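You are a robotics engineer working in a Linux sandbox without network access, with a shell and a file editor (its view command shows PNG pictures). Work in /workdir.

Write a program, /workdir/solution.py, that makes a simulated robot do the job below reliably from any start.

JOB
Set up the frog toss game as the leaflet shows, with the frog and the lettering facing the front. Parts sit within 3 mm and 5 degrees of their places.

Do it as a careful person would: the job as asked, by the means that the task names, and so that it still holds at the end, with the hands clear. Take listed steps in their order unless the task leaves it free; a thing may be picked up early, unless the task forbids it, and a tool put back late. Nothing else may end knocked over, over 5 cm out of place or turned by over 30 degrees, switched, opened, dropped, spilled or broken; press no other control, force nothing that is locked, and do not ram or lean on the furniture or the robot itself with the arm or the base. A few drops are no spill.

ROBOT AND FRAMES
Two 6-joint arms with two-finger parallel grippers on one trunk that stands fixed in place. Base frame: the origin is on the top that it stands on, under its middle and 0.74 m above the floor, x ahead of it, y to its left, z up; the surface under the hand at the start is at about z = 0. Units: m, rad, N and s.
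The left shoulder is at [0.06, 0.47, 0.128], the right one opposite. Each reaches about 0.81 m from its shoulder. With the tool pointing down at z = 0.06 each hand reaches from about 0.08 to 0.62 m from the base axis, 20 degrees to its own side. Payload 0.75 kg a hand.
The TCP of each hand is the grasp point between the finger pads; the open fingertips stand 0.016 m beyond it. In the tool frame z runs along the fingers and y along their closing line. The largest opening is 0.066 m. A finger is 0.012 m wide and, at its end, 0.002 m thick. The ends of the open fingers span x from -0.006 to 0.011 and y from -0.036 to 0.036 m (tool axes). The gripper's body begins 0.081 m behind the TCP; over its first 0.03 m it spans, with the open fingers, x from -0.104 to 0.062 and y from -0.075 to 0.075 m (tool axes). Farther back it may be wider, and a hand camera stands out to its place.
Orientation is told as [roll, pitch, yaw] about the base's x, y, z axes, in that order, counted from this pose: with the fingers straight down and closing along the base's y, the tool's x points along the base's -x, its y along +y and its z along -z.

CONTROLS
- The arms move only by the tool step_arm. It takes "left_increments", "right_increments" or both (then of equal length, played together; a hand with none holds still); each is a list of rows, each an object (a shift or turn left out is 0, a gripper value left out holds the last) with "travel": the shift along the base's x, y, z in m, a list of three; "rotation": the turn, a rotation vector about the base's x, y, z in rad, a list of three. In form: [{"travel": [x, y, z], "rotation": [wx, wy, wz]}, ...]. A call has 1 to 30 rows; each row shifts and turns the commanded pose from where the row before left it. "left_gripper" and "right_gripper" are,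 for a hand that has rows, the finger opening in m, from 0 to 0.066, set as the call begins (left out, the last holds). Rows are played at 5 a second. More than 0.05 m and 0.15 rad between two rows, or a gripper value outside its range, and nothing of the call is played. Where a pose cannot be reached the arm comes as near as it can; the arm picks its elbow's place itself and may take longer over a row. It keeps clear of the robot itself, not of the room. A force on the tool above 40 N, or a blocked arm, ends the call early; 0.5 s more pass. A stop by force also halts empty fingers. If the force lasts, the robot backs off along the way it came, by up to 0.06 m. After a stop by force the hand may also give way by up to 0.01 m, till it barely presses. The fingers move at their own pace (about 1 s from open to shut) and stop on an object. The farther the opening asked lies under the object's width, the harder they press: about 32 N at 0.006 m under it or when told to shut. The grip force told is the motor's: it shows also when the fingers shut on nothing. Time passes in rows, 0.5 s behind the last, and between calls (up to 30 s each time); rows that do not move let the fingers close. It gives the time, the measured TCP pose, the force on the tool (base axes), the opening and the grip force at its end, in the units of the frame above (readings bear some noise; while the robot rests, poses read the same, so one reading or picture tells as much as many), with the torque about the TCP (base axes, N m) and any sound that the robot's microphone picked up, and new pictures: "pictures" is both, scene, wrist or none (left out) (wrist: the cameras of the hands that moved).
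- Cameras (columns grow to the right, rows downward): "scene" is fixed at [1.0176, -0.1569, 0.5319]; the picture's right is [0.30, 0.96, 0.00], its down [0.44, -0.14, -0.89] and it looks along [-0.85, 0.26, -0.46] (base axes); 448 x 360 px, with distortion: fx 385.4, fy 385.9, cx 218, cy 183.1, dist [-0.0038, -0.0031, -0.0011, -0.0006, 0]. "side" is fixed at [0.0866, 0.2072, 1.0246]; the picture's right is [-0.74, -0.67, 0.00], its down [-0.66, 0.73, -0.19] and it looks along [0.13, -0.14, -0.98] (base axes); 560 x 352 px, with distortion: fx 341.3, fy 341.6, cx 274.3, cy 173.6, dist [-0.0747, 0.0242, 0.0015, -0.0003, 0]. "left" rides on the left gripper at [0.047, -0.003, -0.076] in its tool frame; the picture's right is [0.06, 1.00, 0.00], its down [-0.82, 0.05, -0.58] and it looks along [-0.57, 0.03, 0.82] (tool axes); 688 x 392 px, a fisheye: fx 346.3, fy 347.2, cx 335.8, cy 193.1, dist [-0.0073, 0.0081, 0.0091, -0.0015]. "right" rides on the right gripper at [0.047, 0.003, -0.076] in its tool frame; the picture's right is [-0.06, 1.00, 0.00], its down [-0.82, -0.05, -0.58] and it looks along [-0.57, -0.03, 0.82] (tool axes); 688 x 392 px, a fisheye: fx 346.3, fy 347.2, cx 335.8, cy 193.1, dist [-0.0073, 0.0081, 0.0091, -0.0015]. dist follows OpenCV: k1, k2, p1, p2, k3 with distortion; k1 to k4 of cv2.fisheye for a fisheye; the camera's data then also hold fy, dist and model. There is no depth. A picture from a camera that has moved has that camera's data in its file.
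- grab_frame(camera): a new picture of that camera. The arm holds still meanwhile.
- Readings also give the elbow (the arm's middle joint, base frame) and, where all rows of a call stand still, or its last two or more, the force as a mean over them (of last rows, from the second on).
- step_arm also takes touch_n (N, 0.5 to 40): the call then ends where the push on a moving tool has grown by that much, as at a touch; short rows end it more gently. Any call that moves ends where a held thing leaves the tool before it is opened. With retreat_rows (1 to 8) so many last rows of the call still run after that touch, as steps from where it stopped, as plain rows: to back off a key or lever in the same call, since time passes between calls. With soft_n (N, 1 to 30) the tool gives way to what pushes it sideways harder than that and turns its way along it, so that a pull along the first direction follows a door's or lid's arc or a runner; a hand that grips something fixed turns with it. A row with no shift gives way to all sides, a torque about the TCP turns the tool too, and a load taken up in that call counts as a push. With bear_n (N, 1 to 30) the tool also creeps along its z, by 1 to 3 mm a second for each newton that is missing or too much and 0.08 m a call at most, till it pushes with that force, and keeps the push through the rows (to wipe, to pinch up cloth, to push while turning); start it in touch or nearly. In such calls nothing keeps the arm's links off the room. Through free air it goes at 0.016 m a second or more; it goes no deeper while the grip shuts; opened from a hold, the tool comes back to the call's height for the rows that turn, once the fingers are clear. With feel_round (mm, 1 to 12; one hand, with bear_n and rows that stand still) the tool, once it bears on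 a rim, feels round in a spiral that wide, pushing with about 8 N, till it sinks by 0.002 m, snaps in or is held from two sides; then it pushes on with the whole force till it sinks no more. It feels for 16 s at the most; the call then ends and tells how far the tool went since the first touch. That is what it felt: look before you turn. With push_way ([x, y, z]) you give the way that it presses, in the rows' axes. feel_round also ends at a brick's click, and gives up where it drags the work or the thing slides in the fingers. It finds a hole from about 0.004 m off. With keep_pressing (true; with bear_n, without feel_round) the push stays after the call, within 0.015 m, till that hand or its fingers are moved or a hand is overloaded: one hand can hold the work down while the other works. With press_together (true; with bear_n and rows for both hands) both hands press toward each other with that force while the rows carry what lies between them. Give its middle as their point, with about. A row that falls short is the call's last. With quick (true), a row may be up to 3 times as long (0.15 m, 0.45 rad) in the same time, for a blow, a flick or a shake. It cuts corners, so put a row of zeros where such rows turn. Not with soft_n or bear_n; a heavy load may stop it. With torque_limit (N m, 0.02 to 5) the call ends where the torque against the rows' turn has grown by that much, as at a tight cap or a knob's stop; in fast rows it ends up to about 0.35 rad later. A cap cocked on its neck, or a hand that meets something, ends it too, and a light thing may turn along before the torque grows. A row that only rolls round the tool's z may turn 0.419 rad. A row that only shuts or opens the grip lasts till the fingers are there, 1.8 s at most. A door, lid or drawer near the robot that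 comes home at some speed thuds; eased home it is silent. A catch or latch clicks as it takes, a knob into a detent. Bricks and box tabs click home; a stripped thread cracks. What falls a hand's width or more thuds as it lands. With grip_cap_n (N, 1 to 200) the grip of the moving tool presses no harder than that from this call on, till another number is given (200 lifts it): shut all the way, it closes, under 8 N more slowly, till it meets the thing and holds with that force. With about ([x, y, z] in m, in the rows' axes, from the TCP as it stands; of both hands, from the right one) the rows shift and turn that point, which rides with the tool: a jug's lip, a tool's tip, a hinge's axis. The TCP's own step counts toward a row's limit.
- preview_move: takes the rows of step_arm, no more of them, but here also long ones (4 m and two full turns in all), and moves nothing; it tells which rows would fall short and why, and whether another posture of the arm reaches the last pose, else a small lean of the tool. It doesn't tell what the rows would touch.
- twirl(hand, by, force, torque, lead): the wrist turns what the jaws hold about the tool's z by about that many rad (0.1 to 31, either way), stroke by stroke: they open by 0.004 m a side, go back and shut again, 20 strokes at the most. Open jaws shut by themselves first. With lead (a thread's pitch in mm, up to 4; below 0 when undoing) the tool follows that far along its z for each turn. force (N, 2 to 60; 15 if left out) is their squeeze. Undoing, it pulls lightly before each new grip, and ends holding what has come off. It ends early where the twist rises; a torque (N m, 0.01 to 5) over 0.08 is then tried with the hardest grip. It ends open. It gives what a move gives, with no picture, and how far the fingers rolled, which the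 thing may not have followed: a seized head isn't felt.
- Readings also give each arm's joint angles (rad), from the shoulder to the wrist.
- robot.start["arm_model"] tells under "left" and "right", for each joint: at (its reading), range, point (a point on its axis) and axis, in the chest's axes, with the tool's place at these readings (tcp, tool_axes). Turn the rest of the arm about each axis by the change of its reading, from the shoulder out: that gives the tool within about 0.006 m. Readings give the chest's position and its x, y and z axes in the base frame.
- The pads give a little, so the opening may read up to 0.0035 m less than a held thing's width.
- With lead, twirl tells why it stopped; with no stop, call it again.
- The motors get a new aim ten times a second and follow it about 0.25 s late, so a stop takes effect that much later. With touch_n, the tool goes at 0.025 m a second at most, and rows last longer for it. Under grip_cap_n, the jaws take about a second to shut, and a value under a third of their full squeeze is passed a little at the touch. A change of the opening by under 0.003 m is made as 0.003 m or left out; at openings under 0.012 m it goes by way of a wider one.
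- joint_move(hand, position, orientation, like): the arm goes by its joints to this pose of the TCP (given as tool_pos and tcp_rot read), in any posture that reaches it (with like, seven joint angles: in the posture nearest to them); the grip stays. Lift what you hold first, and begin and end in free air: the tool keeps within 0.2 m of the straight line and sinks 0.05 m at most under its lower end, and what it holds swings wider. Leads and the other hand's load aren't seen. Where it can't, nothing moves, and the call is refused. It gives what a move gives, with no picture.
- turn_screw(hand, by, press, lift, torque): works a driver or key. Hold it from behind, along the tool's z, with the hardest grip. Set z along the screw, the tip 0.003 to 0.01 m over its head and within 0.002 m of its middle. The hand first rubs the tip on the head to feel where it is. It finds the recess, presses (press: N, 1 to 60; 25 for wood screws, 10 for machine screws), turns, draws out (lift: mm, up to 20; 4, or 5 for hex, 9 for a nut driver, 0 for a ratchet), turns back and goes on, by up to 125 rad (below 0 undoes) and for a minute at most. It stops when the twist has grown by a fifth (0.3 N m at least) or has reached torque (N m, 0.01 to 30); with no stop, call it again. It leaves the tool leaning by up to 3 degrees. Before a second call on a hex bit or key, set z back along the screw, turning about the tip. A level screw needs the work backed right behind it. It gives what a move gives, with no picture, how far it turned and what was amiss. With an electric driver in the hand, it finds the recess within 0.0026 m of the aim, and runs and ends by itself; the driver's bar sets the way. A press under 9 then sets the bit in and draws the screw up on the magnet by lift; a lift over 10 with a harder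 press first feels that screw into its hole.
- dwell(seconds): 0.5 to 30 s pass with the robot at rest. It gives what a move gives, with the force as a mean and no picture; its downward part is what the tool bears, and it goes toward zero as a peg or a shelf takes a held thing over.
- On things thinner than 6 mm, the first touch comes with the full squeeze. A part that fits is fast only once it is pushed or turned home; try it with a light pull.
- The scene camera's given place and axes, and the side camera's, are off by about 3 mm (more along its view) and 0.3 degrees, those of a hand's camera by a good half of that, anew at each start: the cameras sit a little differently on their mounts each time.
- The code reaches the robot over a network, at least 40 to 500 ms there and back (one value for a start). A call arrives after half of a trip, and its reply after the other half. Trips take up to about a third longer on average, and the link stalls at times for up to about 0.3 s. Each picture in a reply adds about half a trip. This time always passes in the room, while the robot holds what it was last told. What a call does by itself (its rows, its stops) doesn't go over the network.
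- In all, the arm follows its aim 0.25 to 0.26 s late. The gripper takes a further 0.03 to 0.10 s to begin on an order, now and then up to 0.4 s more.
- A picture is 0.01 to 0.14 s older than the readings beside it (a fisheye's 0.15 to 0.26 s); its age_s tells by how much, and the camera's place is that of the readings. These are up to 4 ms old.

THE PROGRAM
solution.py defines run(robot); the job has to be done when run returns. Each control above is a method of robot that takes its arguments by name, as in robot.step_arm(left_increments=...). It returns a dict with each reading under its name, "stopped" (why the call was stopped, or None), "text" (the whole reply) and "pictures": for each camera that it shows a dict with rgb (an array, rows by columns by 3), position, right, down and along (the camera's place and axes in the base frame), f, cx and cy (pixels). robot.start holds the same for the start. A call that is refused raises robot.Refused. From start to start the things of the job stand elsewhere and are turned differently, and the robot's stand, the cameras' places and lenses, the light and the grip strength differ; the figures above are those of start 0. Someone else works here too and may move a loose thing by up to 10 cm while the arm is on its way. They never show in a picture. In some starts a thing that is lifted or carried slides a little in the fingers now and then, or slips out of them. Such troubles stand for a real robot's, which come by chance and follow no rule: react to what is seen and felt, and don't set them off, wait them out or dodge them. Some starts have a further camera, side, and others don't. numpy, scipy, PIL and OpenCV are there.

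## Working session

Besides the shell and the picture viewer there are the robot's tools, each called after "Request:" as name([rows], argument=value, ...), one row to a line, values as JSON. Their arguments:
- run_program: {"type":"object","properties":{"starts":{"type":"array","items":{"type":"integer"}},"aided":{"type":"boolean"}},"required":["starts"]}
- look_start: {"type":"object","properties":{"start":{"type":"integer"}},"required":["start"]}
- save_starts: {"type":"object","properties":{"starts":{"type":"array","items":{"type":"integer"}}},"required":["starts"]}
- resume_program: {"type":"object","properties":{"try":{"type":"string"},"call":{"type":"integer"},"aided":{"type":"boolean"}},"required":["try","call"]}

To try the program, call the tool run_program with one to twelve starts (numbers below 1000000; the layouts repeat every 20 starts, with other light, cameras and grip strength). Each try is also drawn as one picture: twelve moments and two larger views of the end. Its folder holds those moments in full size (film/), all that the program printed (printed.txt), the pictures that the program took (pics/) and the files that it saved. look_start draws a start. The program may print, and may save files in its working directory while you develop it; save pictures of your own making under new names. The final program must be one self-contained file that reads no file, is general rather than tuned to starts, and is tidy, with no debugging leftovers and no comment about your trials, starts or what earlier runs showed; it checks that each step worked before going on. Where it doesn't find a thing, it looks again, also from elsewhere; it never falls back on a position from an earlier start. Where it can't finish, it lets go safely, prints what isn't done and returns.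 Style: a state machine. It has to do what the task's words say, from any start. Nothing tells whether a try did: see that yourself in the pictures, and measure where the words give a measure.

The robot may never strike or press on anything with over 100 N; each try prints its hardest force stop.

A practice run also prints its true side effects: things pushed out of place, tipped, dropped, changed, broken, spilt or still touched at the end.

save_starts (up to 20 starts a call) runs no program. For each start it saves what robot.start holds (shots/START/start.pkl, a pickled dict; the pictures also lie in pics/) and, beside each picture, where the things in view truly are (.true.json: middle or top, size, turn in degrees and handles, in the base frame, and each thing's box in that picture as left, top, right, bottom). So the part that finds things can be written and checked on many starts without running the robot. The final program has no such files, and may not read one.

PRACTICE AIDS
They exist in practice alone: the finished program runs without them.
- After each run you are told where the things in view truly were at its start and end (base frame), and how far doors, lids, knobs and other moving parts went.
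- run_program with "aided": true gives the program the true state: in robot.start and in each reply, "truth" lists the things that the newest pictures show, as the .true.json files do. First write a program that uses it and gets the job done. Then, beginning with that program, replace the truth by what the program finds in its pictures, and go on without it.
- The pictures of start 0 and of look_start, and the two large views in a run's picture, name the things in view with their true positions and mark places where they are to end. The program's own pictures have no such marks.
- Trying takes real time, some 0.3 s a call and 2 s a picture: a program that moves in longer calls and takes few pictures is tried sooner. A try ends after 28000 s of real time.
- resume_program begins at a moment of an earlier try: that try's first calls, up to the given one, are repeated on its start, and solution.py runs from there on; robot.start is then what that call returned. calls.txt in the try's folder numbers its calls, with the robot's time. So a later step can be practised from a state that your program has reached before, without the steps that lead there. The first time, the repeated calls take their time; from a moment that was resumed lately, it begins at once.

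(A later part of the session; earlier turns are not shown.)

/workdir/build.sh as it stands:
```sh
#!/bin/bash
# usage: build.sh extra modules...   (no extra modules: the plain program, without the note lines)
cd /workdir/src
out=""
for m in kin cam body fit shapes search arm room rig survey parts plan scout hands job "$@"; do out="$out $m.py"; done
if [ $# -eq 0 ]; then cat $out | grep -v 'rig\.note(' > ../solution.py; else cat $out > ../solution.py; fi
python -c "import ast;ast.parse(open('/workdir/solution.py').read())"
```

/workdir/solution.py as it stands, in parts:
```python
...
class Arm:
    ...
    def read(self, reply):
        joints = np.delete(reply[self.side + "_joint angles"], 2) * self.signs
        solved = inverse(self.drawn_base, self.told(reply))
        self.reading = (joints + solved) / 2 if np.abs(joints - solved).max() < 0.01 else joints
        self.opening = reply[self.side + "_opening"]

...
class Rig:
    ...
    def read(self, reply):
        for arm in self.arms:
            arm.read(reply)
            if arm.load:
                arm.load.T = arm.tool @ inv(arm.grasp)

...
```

Request:
run_program(starts=[128,129,130,131,132,133,134,135,136,137,138,139], aided=true)

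```text
start 128: the program ran to its end; ended at 706 s after 311 calls; force stops 0; side effects: none; picture: runs/027_start128/film.png
truly, at the start (base frame, m): game table middle [0.327, 0.121, 0.031], turned -90.0 degrees; back wall middle [0.361, 0.413, 0.083], turned 3.0 degrees; side wall middle [0.36, 0.362, 0.062], turned 3.0 degrees; side wall middle [0.362, 0.313, 0.062], turned 3.0 degrees; brass frog middle [0.448, -0.187, 0.047], turned -102.0 degrees; hoop middle [0.433, -0.27, 0.038], turned -102.0 degrees; hoop middle [0.349, -0.253, 0.038], turned -102.0 degrees; mill stand middle [0.342, -0.086, 0.028], turned 147.0 degrees; mill wheel middle [0.265, -0.192, 0.023], turned -149.0 degrees; target board middle [0.353, -0.21, 0.015], turned -102.0 degrees; frog game leaflet middle [0.652, 0.121, 0.133], turned -84.0 degrees; wall board middle [0.363, 0.363, 0.021], turned -87.0 degrees
truly, at the end (base frame, m): game table middle [0.327, 0.121, 0.031], turned -90.0 degrees; back wall middle [0.431, 0.121, 0.118], turned -90.0 degrees; side wall middle [0.324, -0.004, 0.097], turned 0.0 degrees; side wall middle [0.325, 0.248, 0.097], turned 0.0 degrees; brass frog middle [0.37, 0.121, 0.08], turned -91.0 degrees; hoop middle [0.279, 0.043, 0.077], turned -91.0 degrees; hoop middle [0.28, 0.2, 0.077], turned -90.0 degrees; mill stand middle [0.279, 0.122, 0.078], turned -90.0 degrees; mill wheel middle [0.279, 0.122, 0.098], turned 180.0 degrees; wall board middle [0.363, 0.363, 0.021], turned -87.0 degrees; target board middle [0.352, -0.211, 0.015], turned -102.0 degrees
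The frog toss game is set up.
time 705 cpu 45 calls 311 pictures 151

start 129: the program ran to its end; ended at 720 s after 306 calls; force stops 0; side effects: none; picture: runs/027_start129/film.png
truly, at the start (base frame, m): game table middle [0.207, 0.049, 0.031], turned -80.0 degrees; back wall middle [0.274, 0.352, 0.083], turned -1.0 degrees; side wall middle [0.27, 0.302, 0.062], turned -1.0 degrees; side wall middle [0.269, 0.252, 0.062], turned -1.0 degrees; brass frog middle [0.352, -0.227, 0.047], turned -93.0 degrees; hoop middle [0.349, -0.312, 0.038], turned -93.0 degrees; hoop middle [0.265, -0.307, 0.038], turned -93.0 degrees; mill stand middle [0.264, -0.222, 0.041], turned -93.0 degrees; mill wheel middle [0.172, -0.258, 0.023], turned -137.0 degrees; target board middle [0.262, -0.263, 0.015], turned -93.0 degrees; frog game leaflet middle [0.574, 0.001, 0.133], turned -89.0 degrees; wall board middle [0.273, 0.302, 0.021], turned -91.0 degrees
truly, at the end (base frame, m): game table middle [0.207, 0.049, 0.031], turned -80.0 degrees; back wall middle [0.309, 0.067, 0.118], turned -80.0 degrees; side wall middle [0.225, -0.076, 0.097], turned 10.0 degrees; side wall middle [0.182, 0.173, 0.097], turned 10.0 degrees; brass frog middle [0.249, 0.057, 0.08], turned -80.0 degrees; hoop middle [0.172, -0.036, 0.077], turned -80.0 degrees; hoop middle [0.146, 0.118, 0.077], turned -80.0 degrees; mill stand middle [0.16, 0.041, 0.078], turned -80.0 degrees; mill wheel middle [0.159, 0.04, 0.098], turned 10.0 degrees; wall board middle [0.273, 0.302, 0.021], turned -91.0 degrees; target board middle [0.26, -0.264, 0.015], turned -93.0 degrees
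The frog toss game is set up.
time 720 cpu 57 calls 306 pictures 149

start 130: the program ran to its end; ended at 729 s after 338 calls; force stops 0; side effects: none; picture: runs/027_start130/film.png
truly, at the start (base frame, m): game table middle [0.35, 0.048, 0.031], turned -85.0 degrees; back wall middle [0.312, 0.349, 0.083], turned -2.0 degrees; side wall middle [0.307, 0.299, 0.062], turned -2.0 degrees; side wall middle [0.305, 0.249, 0.062], turned -2.0 degrees; brass frog middle [0.443, -0.155, 0.036], turned -94.0 degrees; hoop middle [0.405, -0.296, 0.038], turned -88.0 degrees; hoop middle [0.32, -0.299, 0.038], turned -88.0 degrees; mill stand middle [0.267, -0.129, 0.02], turned -1.0 degrees; mill wheel middle [0.223, -0.26, 0.023], turned 120.0 degrees; target board middle [0.313, -0.256, 0.015], turned -88.0 degrees; frog game leaflet middle [0.613, 0.032, 0.133], turned -90.0 degrees; wall board middle [0.31, 0.299, 0.021], turned -92.0 degrees
truly, at the end (base frame, m): game table middle [0.35, 0.048, 0.031], turned -85.0 degrees; back wall middle [0.454, 0.058, 0.118], turned -85.0 degrees; side wall middle [0.359, -0.077, 0.097], turned 5.0 degrees; side wall middle [0.335, 0.173, 0.097], turned 5.0 degrees; brass frog middle [0.393, 0.052, 0.08], turned -85.0 degrees; hoop middle [0.309, -0.035, 0.077], turned -85.0 degrees; hoop middle [0.295, 0.121, 0.077], turned 96.0 degrees; mill stand middle [0.302, 0.043, 0.078], turned -85.0 degrees; mill wheel middle [0.303, 0.043, 0.098], turned -175.0 degrees; wall board middle [0.31, 0.299, 0.021], turned -92.0 degrees; target board middle [0.313, -0.256, 0.015], turned -88.0 degrees
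The frog toss game is set up.
time 729 cpu 53 calls 338 pictures 163

start 131: the program ran to its end; ended at 725 s after 336 calls; force stops 0; side effects: none; picture: runs/027_start131/film.png
truly, at the start (base frame, m): game table middle [0.375, 0.031, 0.031], turned -70.0 degrees; back wall middle [0.362, 0.363, 0.083], turned -5.0 degrees; side wall middle [0.355, 0.314, 0.062], turned -5.0 degrees; side wall middle [0.351, 0.264, 0.062], turned -5.0 degrees; brass frog middle [0.532, -0.244, 0.024], turned 76.0 degrees; hoop middle [0.438, -0.308, 0.038], turned -92.0 degrees; hoop middle [0.353, -0.306, 0.038], turned -92.0 degrees; mill stand middle [0.35, -0.22, 0.041], turned -92.0 degrees; mill wheel middle [0.259, -0.26, 0.023], turned 163.0 degrees; target board middle [0.349, -0.262, 0.015], turned -92.0 degrees; wall board middle [0.358, 0.313, 0.021], turned -95.0 degrees; frog game leaflet middle [0.665, 0.101, 0.133], turned -92.0 degrees
truly, at the end (base frame, m): game table middle [0.375, 0.031, 0.031], turned -70.0 degrees; back wall middle [0.473, 0.067, 0.118], turned -70.0 degrees; side wall middle [0.415, -0.088, 0.097], turned 20.0 degrees; side wall middle [0.329, 0.149, 0.097], turned 20.0 degrees; brass frog middle [0.415, 0.046, 0.08], turned -70.0 degrees; hoop middle [0.356, -0.058, 0.077], turned 110.0 degrees; hoop middle [0.303, 0.088, 0.077], turned -70.0 degrees; mill stand middle [0.33, 0.015, 0.078], turned -70.0 degrees; mill wheel middle [0.329, 0.015, 0.098], turned 20.0 degrees; wall board middle [0.358, 0.314, 0.021], turned -95.0 degrees; target board middle [0.348, -0.263, 0.015], turned -92.0 degrees
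Trouble: no free way for the right hand
The frog toss game is set up.
time 725 cpu 54 calls 336 pictures 159

start 132: the program ran to its end; ended at 790 s after 368 calls; force stops 0; side effects: none; picture: runs/027_start132/film.png
truly, at the start (base frame, m): game table middle [0.282, 0.004, 0.031], turned -172.0 degrees; back wall middle [0.332, 0.295, 0.083], turned 1.0 degrees; side wall middle [0.33, 0.245, 0.062], turned 1.0 degrees; side wall middle [0.331, 0.195, 0.062], turned 1.0 degrees; brass frog middle [0.439, -0.151, 0.021], turned 96.0 degrees; hoop middle [0.397, -0.33, 0.038], turned -91.0 degrees; hoop middle [0.312, -0.328, 0.038], turned -91.0 degrees; mill stand middle [0.283, -0.15, 0.02], turned -171.0 degrees; mill wheel middle [0.218, -0.283, 0.023], turned 119.0 degrees; target board middle [0.308, -0.285, 0.015], turned -91.0 degrees; wall board middle [0.333, 0.245, 0.021], turned -89.0 degrees; frog game leaflet middle [0.62, 0.023, 0.133], turned -89.0 degrees
truly, at the end (base frame, m): game table middle [0.282, 0.004, 0.031], turned -172.0 degrees; back wall middle [0.297, -0.099, 0.118], turned -172.0 degrees; side wall middle [0.157, -0.011, 0.097], turned -82.0 degrees; side wall middle [0.406, 0.026, 0.097], turned -82.0 degrees; brass frog middle [0.288, -0.038, 0.08], turned -173.0 degrees; hoop middle [0.197, 0.04, 0.077], turned -172.0 degrees; hoop middle [0.352, 0.063, 0.077], turned 9.0 degrees; mill stand middle [0.275, 0.052, 0.078], turned -172.0 degrees; mill wheel middle [0.276, 0.051, 0.098], turned 98.0 degrees; target board middle [0.308, -0.285, 0.015], turned -91.0 degrees; wall board middle [0.333, 0.245, 0.021], turned -89.0 degrees
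The frog toss game is set up.
time 790 cpu 67 calls 368 pictures 164

start 133: the program ran to its end; ended at 633 s after 303 calls; force stops 0; side effects: none; picture: runs/027_start133/film.png
truly, at the start (base frame, m): game table middle [0.268, 0.054, 0.031], turned 82.0 degrees; back wall middle [0.28, 0.363, 0.083], turned 0.0 degrees; side wall middle [0.277, 0.313, 0.062], turned 0.0 degrees; side wall middle [0.277, 0.263, 0.062], turned 0.0 degrees; brass frog middle [0.336, -0.241, 0.047], turned -96.0 degrees; hoop middle [0.328, -0.326, 0.038], turned -96.0 degrees; hoop middle [0.244, -0.316, 0.038], turned -96.0 degrees; mill stand middle [0.236, -0.204, 0.04], turned 158.0 degrees; mill wheel middle [0.154, -0.263, 0.023], turned -137.0 degrees; frog game leaflet middle [0.562, 0.076, 0.133], turned -92.0 degrees; target board middle [0.244, -0.273, 0.015], turned -96.0 degrees; wall board middle [0.28, 0.313, 0.021], turned -90.0 degrees
truly, at the end (base frame, m): game table middle [0.268, 0.054, 0.031], turned 82.0 degrees; back wall middle [0.164, 0.069, 0.118], turned 82.0 degrees; side wall middle [0.253, -0.071, 0.097], turned 172.0 degrees; side wall middle [0.288, 0.179, 0.097], turned 172.0 degrees; brass frog middle [0.225, 0.06, 0.08], turned 83.0 degrees; hoop middle [0.304, -0.03, 0.077], turned 82.0 degrees; hoop middle [0.326, 0.125, 0.077], turned -98.0 degrees; mill stand middle [0.316, 0.048, 0.078], turned -98.0 degrees; mill wheel middle [0.316, 0.048, 0.098], turned 172.0 degrees; wall board middle [0.28, 0.313, 0.021], turned -90.0 degrees; target board middle [0.243, -0.273, 0.015], turned -96.0 degrees
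The frog toss game is set up.
time 633 cpu 47 calls 303 pictures 151

start 134: the program ran to its end; ended at 821 s after 379 calls; force stops 0; side effects: none; picture: runs/027_start134/film.png
truly, at the start (base frame, m): game table middle [0.359, 0.064, 0.031], turned 91.0 degrees; back wall middle [0.372, 0.364, 0.083], turned -7.0 degrees; side wall middle [0.363, 0.315, 0.062], turned -7.0 degrees; side wall middle [0.357, 0.266, 0.062], turned -7.0 degrees; brass frog middle [0.491, -0.141, 0.036], turned 61.0 degrees; hoop middle [0.457, -0.283, 0.038], turned -90.0 degrees; hoop middle [0.372, -0.283, 0.038], turned -90.0 degrees; mill stand middle [0.306, -0.143, 0.034], turned -78.0 degrees; mill wheel middle [0.277, -0.24, 0.023], turned 132.0 degrees; target board middle [0.367, -0.24, 0.015], turned -90.0 degrees; wall board middle [0.366, 0.315, 0.021], turned -97.0 degrees; frog game leaflet middle [0.662, 0.042, 0.133], turned -88.0 degrees
truly, at the end (base frame, m): game table middle [0.359, 0.064, 0.031], turned 91.0 degrees; back wall middle [0.255, 0.062, 0.118], turned 91.0 degrees; side wall middle [0.365, -0.062, 0.097], turned -179.0 degrees; side wall middle [0.36, 0.191, 0.097], turned -179.0 degrees; brass frog middle [0.316, 0.063, 0.08], turned 91.0 degrees; hoop middle [0.409, -0.013, 0.077], turned -89.0 degrees; hoop middle [0.406, 0.144, 0.077], turned 91.0 degrees; mill stand middle [0.408, 0.065, 0.078], turned -89.0 degrees; mill wheel middle [0.407, 0.065, 0.098], turned 1.0 degrees; wall board middle [0.366, 0.315, 0.021], turned -97.0 degrees; target board middle [0.367, -0.24, 0.015], turned -90.0 degrees
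Trouble: the frog slipped out of the right hand
The frog toss game is set up.
time 821 cpu 62 calls 379 pictures 172

start 135: the program ran to its end; ended at 670 s after 313 calls; force stops 0; side effects: none; picture: runs/027_start135/film.png
truly, at the start (base frame, m): game table middle [0.257, 0.1, 0.031], turned 176.0 degrees; back wall middle [0.328, 0.409, 0.083], turned 2.0 degrees; side wall middle [0.327, 0.359, 0.062], turned 2.0 degrees; side wall middle [0.328, 0.309, 0.062], turned 2.0 degrees; brass frog middle [0.483, -0.179, 0.021], turned 173.0 degrees; hoop middle [0.366, -0.26, 0.038], turned -99.0 degrees; hoop middle [0.282, -0.246, 0.038], turned -99.0 degrees; mill stand middle [0.29, -0.162, 0.041], turned -99.0 degrees; mill wheel middle [0.195, -0.189, 0.023], turned 159.0 degrees; target board middle [0.283, -0.203, 0.015], turned -99.0 degrees; frog game leaflet middle [0.602, 0.183, 0.133], turned -87.0 degrees; wall board middle [0.33, 0.359, 0.021], turned -88.0 degrees
truly, at the end (base frame, m): game table middle [0.257, 0.1, 0.031], turned 176.0 degrees; back wall middle [0.249, -0.004, 0.118], turned 176.0 degrees; side wall middle [0.132, 0.113, 0.097], turned -94.0 degrees; side wall middle [0.383, 0.093, 0.097], turned -94.0 degrees; brass frog middle [0.254, 0.057, 0.08], turned 176.0 degrees; hoop middle [0.338, 0.142, 0.077], turned -4.0 degrees; hoop middle [0.183, 0.153, 0.077], turned -4.0 degrees; mill stand middle [0.26, 0.148, 0.078], turned -4.0 degrees; mill wheel middle [0.261, 0.148, 0.098], turned -94.0 degrees; wall board middle [0.33, 0.359, 0.021], turned -88.0 degrees; target board middle [0.283, -0.203, 0.015], turned -99.0 degrees
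The frog toss game is set up.
time 670 cpu 52 calls 313 pictures 151

start 136: the program ran to its end; ended at 678 s after 336 calls; force stops 0; side effects: none; picture: runs/027_start136/film.png
truly, at the start (base frame, m): game table middle [0.263, 0.115, 0.031], turned -85.0 degrees; back wall middle [0.342, 0.408, 0.083], turned 0.0 degrees; side wall middle [0.339, 0.358, 0.062], turned 0.0 degrees; side wall middle [0.339, 0.308, 0.062], turned 0.0 degrees; brass frog middle [0.368, -0.057, 0.021], turned 109.0 degrees; hoop middle [0.394, -0.254, 0.038], turned -92.0 degrees; hoop middle [0.309, -0.25, 0.038], turned -92.0 degrees; mill stand middle [0.305, -0.142, 0.041], turned -103.0 degrees; mill wheel middle [0.216, -0.203, 0.023], turned -141.0 degrees; target board middle [0.306, -0.207, 0.015], turned -92.0 degrees; frog game leaflet middle [0.6, 0.09, 0.133], turned -90.0 degrees; wall board middle [0.342, 0.358, 0.021], turned -90.0 degrees
truly, at the end (base frame, m): game table middle [0.263, 0.115, 0.031], turned -85.0 degrees; back wall middle [0.366, 0.125, 0.118], turned -85.0 degrees; side wall middle [0.27, -0.01, 0.097], turned 5.0 degrees; side wall middle [0.249, 0.241, 0.097], turned 5.0 degrees; brass frog middle [0.306, 0.119, 0.08], turned -86.0 degrees; hoop middle [0.221, 0.033, 0.077], turned -85.0 degrees; hoop middle [0.208, 0.189, 0.077], turned -85.0 degrees; mill stand middle [0.214, 0.111, 0.078], turned 95.0 degrees; mill wheel middle [0.214, 0.111, 0.098], turned 5.0 degrees; wall board middle [0.342, 0.358, 0.021], turned -90.0 degrees; target board middle [0.305, -0.207, 0.015], turned -93.0 degrees
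The frog toss game is set up.
time 678 cpu 54 calls 336 pictures 163

start 137: the program ran to its end; ended at 720 s after 318 calls; force stops 0; side effects: none; picture: runs/027_start137/film.png
truly, at the start (base frame, m): game table middle [0.335, 0.04, 0.031], turned -144.0 degrees; back wall middle [0.372, 0.363, 0.083], turned -1.0 degrees; side wall middle [0.368, 0.313, 0.062], turned -1.0 degrees; side wall middle [0.368, 0.263, 0.062], turned -1.0 degrees; brass frog middle [0.44, -0.227, 0.047], turned -95.0 degrees; hoop middle [0.435, -0.312, 0.038], turned -95.0 degrees; hoop middle [0.351, -0.304, 0.038], turned -95.0 degrees; mill stand middle [0.353, -0.219, 0.041], turned -95.0 degrees; mill wheel middle [0.26, -0.254, 0.023], turned -138.0 degrees; target board middle [0.349, -0.261, 0.015], turned -95.0 degrees; wall board middle [0.372, 0.313, 0.021], turned -91.0 degrees; frog game leaflet middle [0.656, 0.002, 0.133], turned -92.0 degrees
truly, at the end (base frame, m): game table middle [0.335, 0.04, 0.031], turned -144.0 degrees; back wall middle [0.397, -0.044, 0.118], turned -144.0 degrees; side wall middle [0.232, -0.032, 0.097], turned -54.0 degrees; side wall middle [0.435, 0.118, 0.097], turned -54.0 degrees; brass frog middle [0.36, 0.005, 0.08], turned -144.0 degrees; hoop middle [0.244, 0.033, 0.077], turned 36.0 degrees; hoop middle [0.37, 0.125, 0.077], turned 37.0 degrees; mill stand middle [0.306, 0.079, 0.078], turned 36.0 degrees; mill wheel middle [0.307, 0.079, 0.098], turned 126.0 degrees; wall board middle [0.372, 0.313, 0.021], turned -91.0 degrees; target board middle [0.348, -0.262, 0.015], turned -95.0 degrees
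The frog toss game is set up.
time 720 cpu 55 calls 318 pictures 151

start 138: the program ran to its end; ended at 691 s after 321 calls; force stops 0; side effects: none; picture: runs/027_start138/film.png
truly, at the start (base frame, m): game table middle [0.288, 0.102, 0.031], turned -91.0 degrees; back wall middle [0.315, 0.412, 0.083], turned 1.0 degrees; side wall middle [0.313, 0.362, 0.062], turned 1.0 degrees; side wall middle [0.314, 0.312, 0.062], turned 1.0 degrees; brass frog middle [0.45, -0.047, 0.022], turned -22.0 degrees; hoop middle [0.365, -0.237, 0.038], turned -83.0 degrees; hoop middle [0.28, -0.248, 0.038], turned -83.0 degrees; mill stand middle [0.225, -0.095, 0.028], turned -2.0 degrees; mill wheel middle [0.181, -0.217, 0.023], turned 145.0 degrees; target board middle [0.27, -0.206, 0.015], turned -83.0 degrees; frog game leaflet middle [0.594, 0.179, 0.133], turned -85.0 degrees; wall board middle [0.316, 0.362, 0.021], turned -89.0 degrees
truly, at the end (base frame, m): game table middle [0.288, 0.102, 0.031], turned -91.0 degrees; back wall middle [0.392, 0.1, 0.118], turned -91.0 degrees; side wall middle [0.283, -0.023, 0.097], turned -1.0 degrees; side wall middle [0.287, 0.228, 0.097], turned -1.0 degrees; brass frog middle [0.331, 0.101, 0.08], turned -91.0 degrees; hoop middle [0.238, 0.025, 0.077], turned -91.0 degrees; hoop middle [0.242, 0.182, 0.077], turned 89.0 degrees; mill stand middle [0.241, 0.103, 0.078], turned 89.0 degrees; mill wheel middle [0.24, 0.104, 0.098], turned -1.0 degrees; wall board middle [0.316, 0.362, 0.021], turned -89.0 degrees; target board middle [0.269, -0.206, 0.015], turned -83.0 degrees
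Trouble: stopped in row 3 (left hand): the held thing left the tool; the commanded pose is now the measured one
The frog toss game is set up.
time 691 cpu 77 calls 321 pictures 160

start 139: the program ran to its end; ended at 745 s after 348 calls; force stops 0; side effects: none; picture: runs/027_start139/film.png
truly, at the start (base frame, m): game table middle [0.243, 0.069, 0.031], turned -87.0 degrees; back wall middle [0.288, 0.361, 0.083], turned -2.0 degrees; side wall middle [0.283, 0.311, 0.062], turned -2.0 degrees; side wall middle [0.281, 0.261, 0.062], turned -2.0 degrees; brass frog middle [0.313, -0.202, 0.047], turned -88.0 degrees; hoop middle [0.318, -0.287, 0.038], turned -88.0 degrees; hoop middle [0.233, -0.29, 0.038], turned -88.0 degrees; mill stand middle [0.2, -0.111, 0.02], turned -1.0 degrees; mill wheel middle [0.136, -0.25, 0.023], turned -135.0 degrees; frog game leaflet middle [0.57, 0.002, 0.133], turned -90.0 degrees; target board middle [0.226, -0.247, 0.015], turned -88.0 degrees; wall board middle [0.286, 0.311, 0.021], turned -92.0 degrees
truly, at the end (base frame, m): game table middle [0.243, 0.069, 0.031], turned -87.0 degrees; back wall middle [0.346, 0.074, 0.118], turned -87.0 degrees; side wall middle [0.246, -0.057, 0.097], turned 3.0 degrees; side wall middle [0.233, 0.195, 0.097], turned 3.0 degrees; brass frog middle [0.286, 0.071, 0.08], turned -87.0 degrees; hoop middle [0.199, -0.011, 0.077], turned -87.0 degrees; hoop middle [0.191, 0.145, 0.077], turned -87.0 degrees; mill stand middle [0.195, 0.067, 0.078], turned -87.0 degrees; mill wheel middle [0.195, 0.065, 0.098], turned 3.0 degrees; wall board middle [0.286, 0.311, 0.021], turned -92.0 degrees; target board middle [0.224, -0.248, 0.015], turned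 -88.0 degrees
Trouble: the mill stand slipped out of the left hand
The frog toss game is set up.
time 745 cpu 80 calls 348 pictures 162
```

```bash
cd /workdir; python dg.py 027; grep -n "held thing left" -B8 -A10 runs/027_start138/notes.txt | cut -c1-170 | head -40;  grep -n "no free way" -B8 -A6 runs/027_start131/notes.txt | cut -c1-170; grep -h "sound" runs/027*/notes.txt | cut -c1-200
```

```text
128 t 701
129 t 716
130 t 725
131 t 716   p43 carry: no free way for the right hand
132 t 782
133 t 627
134 t 815   p21 pick: the frog slipped out of the right hand
135 t 661
136 t 671
137 t 716
138 t 687   p42 pick: stopped in row 3 (left hand): the held thing left the tool; the commanded pose is now the 
139 t 742   p38 offer: the mill stand slipped out of the left hand
probes {'frog': [0, 1, 5, 6], 'stand': [0, 0, 10, 2], 'wheel': [0, 0, 11, 1], 'hoop': [0, 0, 21, 2, 1], 'wall': [0, 0, 30, 6]}
placed {'frog': [1.1, 21.6], 'stand': [0.6, 7.4], 'wheel': [1.3, 1317.2], 'hoop': [1.0, 21.7], 'wall': [2.0, 37.8]}
closed [(np.float64(8.1), '128', 'p39', 'stand'), (np.float64(3.8), '135', 'p22', 'frog'), (np.float64(2.6), '135', 'p27', 'frog'), (np.float64(2.5), '134', 'p33', 'frog')]
F [(27, '139', 'p29'), (27, '139', 'p27'), (23, '138', 'p121'), (22, '139', 'p31'), (22, '134', 'p78')]
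low 130:98:hoop:pick:0.66 130:99:hoop:pick:0.41 131:109:wall:pick:0.67 135:63:wheel:insert:0.58 135:63:wheel:insert:0.58 136:59:wheel:find:0.47 137:101:wall:pick:0.62 138:61:wheel:find:0.30
44- 231 c74 p39 table 0.971 [305 228] [0.1 0.1 0.0 0.0 0.0 0.1]
45- 231 c74 p39 refit frog 0.892 [103  86] [115  97] [0.3 0.3 -0.1 4.9 -5.9 6.5]
46- 231 c74 p39 placed frog [-0.1 0.5 0.6 6.2 -2.7 5.6]
47- 231 c74 p39 STATE choose frog
48- 231 c74 p39 STATE find mill stand
49- 244 c77 p42 refit mill stand 0.956 [220 221 216] [233 233 221] [0.2 -0.0 0.1 1.0 -0.3 -0.1]
50- 244 c77 p42 STATE pick mill stand
51- 244 c77 p42 choice left 0.0058 0.0258 1.64 [-28.0 0.0 16.0] [0.0 -0.3 -1.0]
52: 253 c80 p42 REPLY stopped in row 3 (left hand): the held thing left the tool; the commanded pose is now the measured one 
53: 253 c80 p42 TROUBLE stopped in row 3 (left hand): the held thing left the tool; the commanded pose is now the measured one
54- 253 c80 p42 STATE recover mill stand
55- 253 c80 p42 STATE find mill stand
56- 266 c83 p45 refit mill stand 0.978 [238 229 229] [246 233 233] [-0.2 -0.3 -0.2 -0.9 -1.2 0.3]
57- 266 c83 p45 STATE pick mill stand
58- 266 c83 p45 choice left 0.0058 0.0258 1.64 [-28.0 0.0 16.0] [0.0 -0.3 -1.0]
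59- 280 c86 p46 refit mill stand 0.964 [168 240 229 226] [183 246 233 233] [-1.0 0.4 0.2 -0.3 1.1 -0.8]
60- 284 c90 p46 closed mill stand 0.0058 0.0054 [-0.2 -0.8 -0.4 -4.3 1.9 2.4]
61- 287 c92 p47 refit mill stand 0.892 [140] [157] [-0.0 0.3 -0.4 3.2 -2.4 -2.7]
62- 287 c92 p47 STATE carry mill stand
63- 287 c92 p47 placing 0.849
49- 217 c73 p41 refit mill stand 0.935 [224 193 231] [232 229 232] [0.3 -0.2 0.0 1.4 -3.8 -0.0]
50- 217 c73 p41 STATE pick mill stand
51- 217 c73 p41 choice right 0.0058 0.0258 1.52 [28.0 0.0 27.0] [0.0 0.0 -1.0]
52- 230 c76 p42 refit mill stand 0.941 [204 225 195 231] [217 232 229 231] [-0.1 0.0 -0.0 -0.6 0.9 -0.6]
53- 236 c81 p42 closed mill stand 0.0058 0.0055 [-0.1 -0.4 0.9 -0.5 -2.0 2.6]
54- 238 c83 p43 refit mill stand 0.963 [156] [162] [0.3 0.1 1.2 5.2 -0.2 -3.1]
55- 238 c83 p43 STATE carry mill stand
56- 238 c83 p43 placing 0.753
57: 238 c83 p43 TROUBLE no free way for the right hand
58- 238 c83 p43 STATE recover mill stand
59- 242 c84 p43 STATE offer mill stand
60- 252 c86 p43 STATE find mill stand
61- 268 c90 p46 refit mill stand 0.94 [172 182 162] [184 188 177] [-0.4 1.1 -0.8 -5.8 2.2 -0.2]
62- 268 c90 p46 placing 0.771
63- 268 c90 p46 STATE carry mill stand
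```

```bash
cd /workdir && sed -n 76,82p runs/027_start138/calls.txt; ls runs/027_start138; ./build.sh; wc solution.py; awk 'length>120' solution.py | wc -l; awk 'length>135' solution.py | wc -l; awk 'length>135{print NR": "length}' solution.py | tr '\n' ' '; python -m pyflakes solution.py 2>&1 | head; python - <<'E'
import ast,re,collections
s=open('/workdir/solution.py').read();t=ast.parse(s)
names=[n.name for n in ast.walk(t) if isinstance(n,(ast.FunctionDef,ast.ClassDef))]+[x.id for n in t.body if isinstance(n,ast.Assign) for tt in n.targets for x in ast.walk(tt) if isinstance(x,ast.Name)]
attrs=[x.attr for x in ast.walk(t) if isinstance(x,ast.Attribute) and isinstance(x.ctx,ast.Store)]
loads=collections.Counter(x.attr for x in ast.walk(t) if isinstance(x,ast.Attribute) and isinstance(x.ctx,ast.Load))
print('unused',[n for n in set(names) if len(re.findall(r'\b'+n+r'\b',s))<2],[a for a in set(attrs) if not loads[a]])
for f in ast.walk(t):
    if isinstance(f,ast.FunctionDef):
        st={x.id for x in ast.walk(f) if isinstance(x,ast.Name) and isinstance(x.ctx,ast.Store)}|{a.arg for a in f.args.args}
        ld={x.id for x in ast.walk(f) if isinstance(x,ast.Name) and isinstance(x.ctx,ast.Load)}
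        u=st-ld-{'_','self'}
        if u: print(f.name,u)
E
```

```text
76 239.6 s step_arm
77 244.2 s step_arm
78 246.6 s step_arm
79 250.9 s step_arm
80 252.9 s step_arm
81 256.1 s step_arm
82 261.3 s step_arm
calls.txt
film
film.png
log.pkl
notes.txt
pics
printed.txt
solution.py
  2527  16042 126136 solution.py
85
19
644: 136 707: 137 751: 148 1576: 139 1580: 145 1584: 155 1624: 141 1663: 139 1744: 140 1801: 139 1806: 158 1880: 137 2056: 140 2071: 139 2075: 137 2257: 140 2278: 137 2476: 159 2479: 137 
python3.13: No module named pyflakes
unused [] []
with_novelty {'Q'}
liking {'Q'}
```

```bash
cd /workdir && for m in kin cam body fit shapes search arm room rig survey parts plan scout hands job; do awk -v m=$m 'length>128 && !/rig\.note\(/{print m":"NR":"$0}' src/$m.py; done
```

```text
fit:37:        pale = [shape(shape(picture, cv2.MORPH_CLOSE, 0.012), cv2.MORPH_TOPHAT, 0.055) for picture in (light, -greenness(image))]
fit:56:        inside, outside = (np.maximum(likeness(c, BLUE), 0.7 * np.clip((c[..., 2] - 205) / 25, 0, 1) * (c[..., 2] > c[..., 0] - 6))
shapes:25:    table = Body(hulls, marks=(np.c_[marks[:, :2] / 1000, np.zeros(len(marks))], np.c_[marks[:, 2:], np.zeros(len(marks))]), step=0.008)
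shapes:35:        blade = np.array([(9.83, 0, 16), (9.83, 1.22, 16), (0.09, -0.3, 16), (0.09, 1.22, 16), (21.28, 5.5, -39), (21.28, 23, -39),
shapes:54:        blobs += [egg(YELLOW, (9 * s, -8.1, 49.5), (4.4, 4.4, 4.4)), egg(YELLOW, (14.4 * s, 10.8, 15.5), (8.3, 14.4, 8.2), -0.35)]
shapes:62:        hulls += [(BLUE, box((21 * s, 30.9 * s), (-25.9, 25.9), (0, 3.8))), (BLUE, box((-21, 21), (19.7 * s, 25.9 * s), (0, 3.8))),
shapes:78:    hulls = [(YELLOW, plate([(r * np.cos(a), 15.9 + r * np.sin(a)) for r in (20.1, 28) for a in np.radians([k, k + 30])], (-7, 7)))
shapes:88:    return Body([(RED, plate(outline, (-4.5, 4.5)))] + [(YELLOW, peg(s * tab, 0, length, 9, 17.8, 1, 3.5)) for s in (-1, 1)], step=0.003)
shapes:112:LEAFLET = Body([(PRINT, np.array([(x, y, z) for x in (-210, 210) for y, z in ((-96.5, 0), (96.5, 0), (57, 265))]) / 1000)], step=0.01)
shapes:132:    plate([(-68, -138), (-108, -118), (-99, -95), (-58, -116)], (-22, 22)), plate([(-30, -116), (-30, -136), (-68, -138), (-60, -116)], (-14, 14)))]
search:27:        self.evidence[cv2.dilate(np.uint8(explained(eye, P, far, paints, paint)).reshape(n, n), np.ones((3, 3))).ravel() > 0] = 0
search:109:            free[free] = (far > norm(Q - eye)) & ~explained(eye, Q, far, hit, paint) & (hit != RED) & (on_desk | np.isfinite(far))
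search:113:        found += [(np.sum(vote[labels == k] ** 3), P[labels == k].mean(0)) for k in np.flatnonzero(np.bincount(labels) > 3) if k]
room:70:        far = np.min([body.first_hit(apply(inv(T), eye), rays @ T[:3, :3])[0] for body, T in self.solids(skip).values()], axis=0)
rig:79:            if arm.load and (f"{arm.side} hand): the held thing left" in trouble or arm.opening < min(0.001, arm.width - 0.004)):
survey:81:        return change[:6], moved(arm.drawn_base, change[6:9], change[9:12]), pose(change[12:15], rot(change[15:])) @ self.mounts[arm]
parts:43:        grasps += pinch(R @ (0, 0, 7), R @ Y, 27.5, 0, -R @ Z, 60) + pinch(blade @ (0, 0, 12), blade @ Y, 1.8, 0.8, -blade @ Z, 45)
parts:52:        grasps += pinch((24 * s, 0, 9), X, 8, 1) + pinch((24 * s, 0, 8), Y, 14, 0.8) + pinch((16.4 * s, 0, 32.3), (s, 0, 1), 7.6, 1.2)
parts:72:    for axis in unit(np.vstack([np.repeat(np.eye(3), 12, 0) + 0.2 * random.normal(size=(36, 3)), np.eye(3), random.normal(size=(40, 3))])):
parts:76:        slope = np.max([cv2.morphologyEx(face, cv2.MORPH_GRADIENT, np.eye(3, dtype=np.uint8)[::way]) for face in out for way in (1, -1)], axis=0)
parts:80:            bites.append((1000 * (P[k] + axis * (near[k] - far[k]) / 2), axis, round(1000 * (near[k] + far[k]) / np.hypot(1, slope[k])), 5 + 4 * slope[k]))
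parts:97:        clear = [gaps(apply(g, hand_points(w + 0.002))[None], [(body, np.eye(4))], desk=False)[0] > 0 for g, w in zip(G, widths)]
parts:120:            *[Part(f"{nth} side wall", SIDE, side_grasps, side_places, 0.06, 0.0178, lead_in=(0, -0.012, 0)) for nth in ("first", "second")]]
plan:39:                       for T, hand in (coming, leaving) for points, margin in ((hand_points(opening), 0), (palm_points(), 0.008))], axis=0)
plan:61:                itself = gaps(apply(stops[:4, some].reshape(-1, 4, 4), points), [(part.body, T)], False, 0.012).reshape(4, -1).min(0)
plan:120:        part.grasps, part.widths, part.costs = np.r_[part.grasps, G[best]], np.r_[part.widths, widths[best]], np.r_[part.costs, costs[best]]
plan:177:                    best = best[room.gap(choice.arm, postures[best], WIDE, [part], alone=True, loaded=False) > 0.03] if len(best) else best
plan:182:                        and all(room.link_gap(a, q[None], [(part.body, T), *b.solids(p, WIDE).values()])[0] > 0.03 for (a, q), (b, p) in (ends, ends[::-1]))):
scout:42:    return [Holder("wall board", RACK, [(wall, flat(x, 0, np.pi / 2, 0.0268)) for wall, x in zip(walls, (-0.05, 0, 0.05))], 0.06, 0.008),
scout:43:            Holder("target board", BOARD, [(hoop, flat(0.0425, y, 0, 0.023)) for hoop, y in zip(hoops, (0.005, 0.09))], 0.05, 0.004)]
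scout:106:        return self.look_round(apply(part.T, part.points), 0.115 + part.body.radius, 2 if part.paint == RED else 3, liking, [part])
scout:146:            poses = search([(holder.paint, points)], seeds, np.array([0.012, 0.012, 0, 0, 0, 0.13]), some, holder.pixel, count=4)[0]
scout:148:            best = max((fit(loaded, T, spread([0.01, 0.01, 0.001], [0.005, 0.005, 0.1]), some) for T in poses), key=lambda f: f.share)
scout:221:                    yield search(layers, seeds, np.array([0.007, 0.007, 0.002, 0.1, 0.1, 0.15]), some, pixel, skip, part.twins, 10)[0], some
scout:231:        """Look for a part in any pose. It takes the best one, which a closer look has to confirm; returns how well that fits."""
scout:236:                if part.body.distance(apply(inv(result.T) @ arm.tool, BITE[None])) < 0.008 if arm else self.room.could_lie(part, result.T):
scout:240:        best = max((result for result in found if result.good(0.55 if arm else 0.42, 20)), key=lambda result: result.merit, default=None)
scout:293:        return bool(views) and (any(self.find_holder(board, views) for board in boards) or self.search(part, views, part.last_seen))
scout:301:            if views and not self.rig.holder(part) and self.table.body.distance(apply(inv(self.table.T), [seen * [1, 1, 0]])) < 0.01:
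hands:111:            return norm(np.cross(toward, own)) - 1.5 * np.abs(toward[:, 2] - 0.6) - np.abs(np.abs(toward @ T[:3, 1]) - 0.65) + toward @ lean
hands:113:        self.rig.observe(self.room.other(arm), np.vstack([points, cloth]), reach + np.array([0, 0.04, 0.09]), liking, [part], 0.5)
hands:133:        run_up = arm.solve(moved(tool(part.depth + 0.01), self.table.T[:3, :3] @ part.lead_in / 3)) - arm.solve(tool(part.depth + 0.004))
job:173:        views = self.scout.anchor(self.scout.look_round(points, 0.25, 3, lambda toward: 2 * np.minimum(toward[:, 2], 0.75) + 0.5 * toward @ front, self.parts))
job:176:            if self.scout.refit(part, best_views(views, apply(part.T, part.points), 3, [part.name]) or views, spread(0.002, 0.03), 0.52):
```

```bash
cd /workdir && sed -n 1,112p src/shapes.py; sed -n 70,84p src/survey.py
```

```text
# ---------------------------------------------------------------- the things of the job

DESK = np.array([(0.02, -0.52), (0.68, 0.56)])
TOP = 0.062


def table_body():
    """The game table, with its origin in the middle of its top and its front toward -y."""
    slots = [(0, 45, 14.2, 14.2)]
    rings = [(0, -48)]
    for s in (-1, 1):
        slots += [(28 * s, -48, 6.2, 12.2), (53.75 * s, -48, 5.8, 12.2), (102.25 * s, -48, 5.8, 12.2),
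                  (70 * s, 104, 30.2, 9.2), (126 * s, 60, 9.2, 25.2), (126 * s, -60, 9.2, 25.2)]
        rings += [(74 * s, 45), (78 * s, -48)]
    marks = [(x + 18.8 * np.cos(a), y + 18.8 * np.sin(a), -np.cos(a), -np.sin(a))
             for x, y in rings for a in np.arange(28) * np.pi / 14]
    for x, y, w, l in slots:
        for s in (-1, 1):
            marks += [(x + s * w / 2, y + t * l, -s, 0) for t in np.linspace(-0.3, 0.3, 2 + int(l / 6))]
            marks += [(x + t * w, y + s * l / 2, 0, -s) for t in np.linspace(-0.3, 0.3, 2 + int(w / 6))]
    marks = np.array(marks)
    hulls = [(GREEN, box((-140, 140), (-120, 120), (-16, 0))), (PLAIN, box((-140, 140), (-120, 120), (-62, -16)))]
    table = Body(hulls, marks=(np.c_[marks[:, :2] / 1000, np.zeros(len(marks))], np.c_[marks[:, 2:], np.zeros(len(marks))]), step=0.008)
    x, y = grid(np.arange(-138, 140, 4), np.arange(-118, 120, 4))
    top = np.stack([x, y, 0 * x], 1)
    table.cloth = top[norm(top[:, None, :2] - rings).min(1) > 20] / 1000
    return table


def finger_hulls(opening):
    hulls = []
    for s in (-1, 1):
        blade = np.array([(9.83, 0, 16), (9.83, 1.22, 16), (0.09, -0.3, 16), (0.09, 1.22, 16), (21.28, 5.5, -39), (21.28, 23, -39),
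                          (-26.1, 6.9, -56), (-26.1, 25, -56)]) / 1000
        root = plate([(21.28, -40.1), (27.94, -46), (28.2, -51), (25.43, -56), (19, -59), (0, -59), (0, -45)], (7.2, 25.15))
        slide = box((-26, 19), (8.2, 27.2), (-81, -55))
        hulls += [(DARK, (c + [0, opening / 2, 0]) * [1, s, 1]) for c in (blade, root, slide)]
    return hulls


TABLE = table_body()


def frog_body():
    """Origin where its peg meets its plate; it faces -y."""
    hulls = [(YELLOW, box((-22.2, 22.2), (-21.4, 25.2), (0, 7.2))), (YELLOW, peg(0, 0, 14, 14, 18.2, 1.1, 3.5)),
             (PLAIN, rod((0, -13.5, 33), (0, -13.5, 45), 11.2, 10))]
    blobs = [egg(YELLOW, (0, 3.9, 24.3), (16.7, 24.5, 16.6), -0.755), egg(YELLOW, (0, -14.2, 33), (16, 16, 5.1), 0.06),
             egg(YELLOW, (0, -11, 44), (16.1, 16.2, 5.2), -0.447)]
    for s in (-1, 1):
        hulls.append((YELLOW, rod((15.7 * s, -9.1, 23.8), (16.3 * s, -16.1, 7.2), 3.5, 6)))
        blobs += [egg(YELLOW, (9 * s, -8.1, 49.5), (4.4, 4.4, 4.4)), egg(YELLOW, (14.4 * s, 10.8, 15.5), (8.3, 14.4, 8.2), -0.35)]
    return Body(hulls, blobs)


def stand_body():
    """Origin under the middle of its frame; the posts stand along x."""
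    hulls = []
    for s in (-1, 1):
        hulls += [(BLUE, box((21 * s, 30.9 * s), (-25.9, 25.9), (0, 3.8))), (BLUE, box((-21, 21), (19.7 * s, 25.9 * s), (0, 3.8))),
                  (BLUE, box((25.1 * s, 30.9 * s), (-9, 9), (3.8, 33.4))), (PLAIN, peg(28 * s, 0, 6, 12, 14.2, 1, 3))]
        for t in (-1, 1):
            tine = [(3, 33.4), (3, 41.8), (4.9, 45.7), (9, 45.7), (9, 33.4)]
            hulls.append((BLUE, np.array([(s * x, t * y, z) for x in (25.1, 30.9) for y, z in tine]) / 1000))
    return Body(hulls)


def wheel_body():
    """Origin in its middle; the axle lies along x."""
    paddles = [(WHITE, box((-20, 20), (-19.1, 19.1), (-0.9, 0.9)) @ Rx(a)) for a in (np.pi / 4, -np.pi / 4)]
    return Body(paddles + [(STEEL, rod((-23.5, 0, 0), (23.5, 0, 0), 5, 12)), (STEEL, rod((-36, 0, 0), (36, 0, 0), 2.3, 12))])


def hoop_body():
    """Origin midway between its feet, which stand along x."""
    hulls = [(YELLOW, plate([(r * np.cos(a), 15.9 + r * np.sin(a)) for r in (20.1, 28) for a in np.radians([k, k + 30])], (-7, 7)))
             for k in range(0, 180, 30)]
    for s in (-1, 1):
        hulls += [(YELLOW, box((20.1 * s, 28 * s), (-7, 7), (0, 15.9))), (PLAIN, peg(24.25 * s, 0, 5.5, 12, 14, 1, 3))]
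    return Body(hulls)


def wall_body(top, tab, length):
    """Origin on the lower edge midway between the tabs; the lettering faces -y, a side wall's tall end +x."""
    outline = [(top[0][0], 0), (top[-1][0], 0)] + top
    return Body([(RED, plate(outline, (-4.5, 4.5)))] + [(YELLOW, peg(s * tab, 0, length, 9, 17.8, 1, 3.5)) for s in (-1, 1)], step=0.003)


FROG, STAND, WHEEL, HOOP = frog_body(), stand_body(), wheel_body(), hoop_body()
SIDE = wall_body([(-104.8, 28.3), (-85, 38.4), (70, 84), (98.8, 87.6)], 60, 25)
BACK = wall_body([(32.75 * k, (129, 126.6, 119.6, 107.4, 90)[abs(k)]) for k in range(-4, 5)], 70, 30)
LETTERING = np.array([[(x, 0, z) for x in range(-64, 65, 2)] for z in range(38, 71, 2)]) / 1000


def board_body():
    hulls = [box((-85, 85), (-135, 135), (0, 9)), box((-62.5, -22.5), (70, 110), (9, 29))]
    for s in (-1, 1):
        hulls.append(box((-76, -9), (17.3 * s, 25.7 * s), (9, 25)))
        hulls += [box((13, 72), (y + 6.7 * s, y + 12.4 * s), (9, 21)) for y in (5, 90)]
    return Body([(MINT, h) for h in hulls], step=0.005)


def rack_body():
    hulls = [box((-75, 75), (-145, 145), (0, 9))]
    hulls += [box((x + 5.5 * s, x + 11.5 * s), (-90, 90), (9, 41)) for x in (-50, 0, 50) for s in (-1, 1)]
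    return Body([(MINT, h) for h in hulls], step=0.006)


BOARD, RACK = board_body(), rack_body()
LEAFLET = Body([(PRINT, np.array([(x, y, z) for x in (-210, 210) for y, z in ((-96.5, 0), (96.5, 0), (57, 265))]) / 1000)], step=0.01)
        options = [(self.places + [(*found.T[:2, 3], yaw_of(found.T))], 60)] + [(self.places, 0)] * bool(self.places)
        results = []
        for places, price in options:
            sightings = self.sightings + [(*seen, len(places) - 1)]
            cost, models, places = self.solve(sightings, places)
            results.append((cost + price, sightings, models, places))
        _, self.sightings, models, places = min(results, key=lambda result: result[0])
        self.adopt(models, places)

    def changed(self, arm, change):
        """Joint offsets, shoulder pose and camera mount."""
        return change[:6], moved(arm.drawn_base, change[6:9], change[9:12]), pose(change[12:15], rot(change[15:])) @ self.mounts[arm]

    def solve(self, sightings, places):
        """The cost, each arm's model and the table's places that fit the sightings best."""
```

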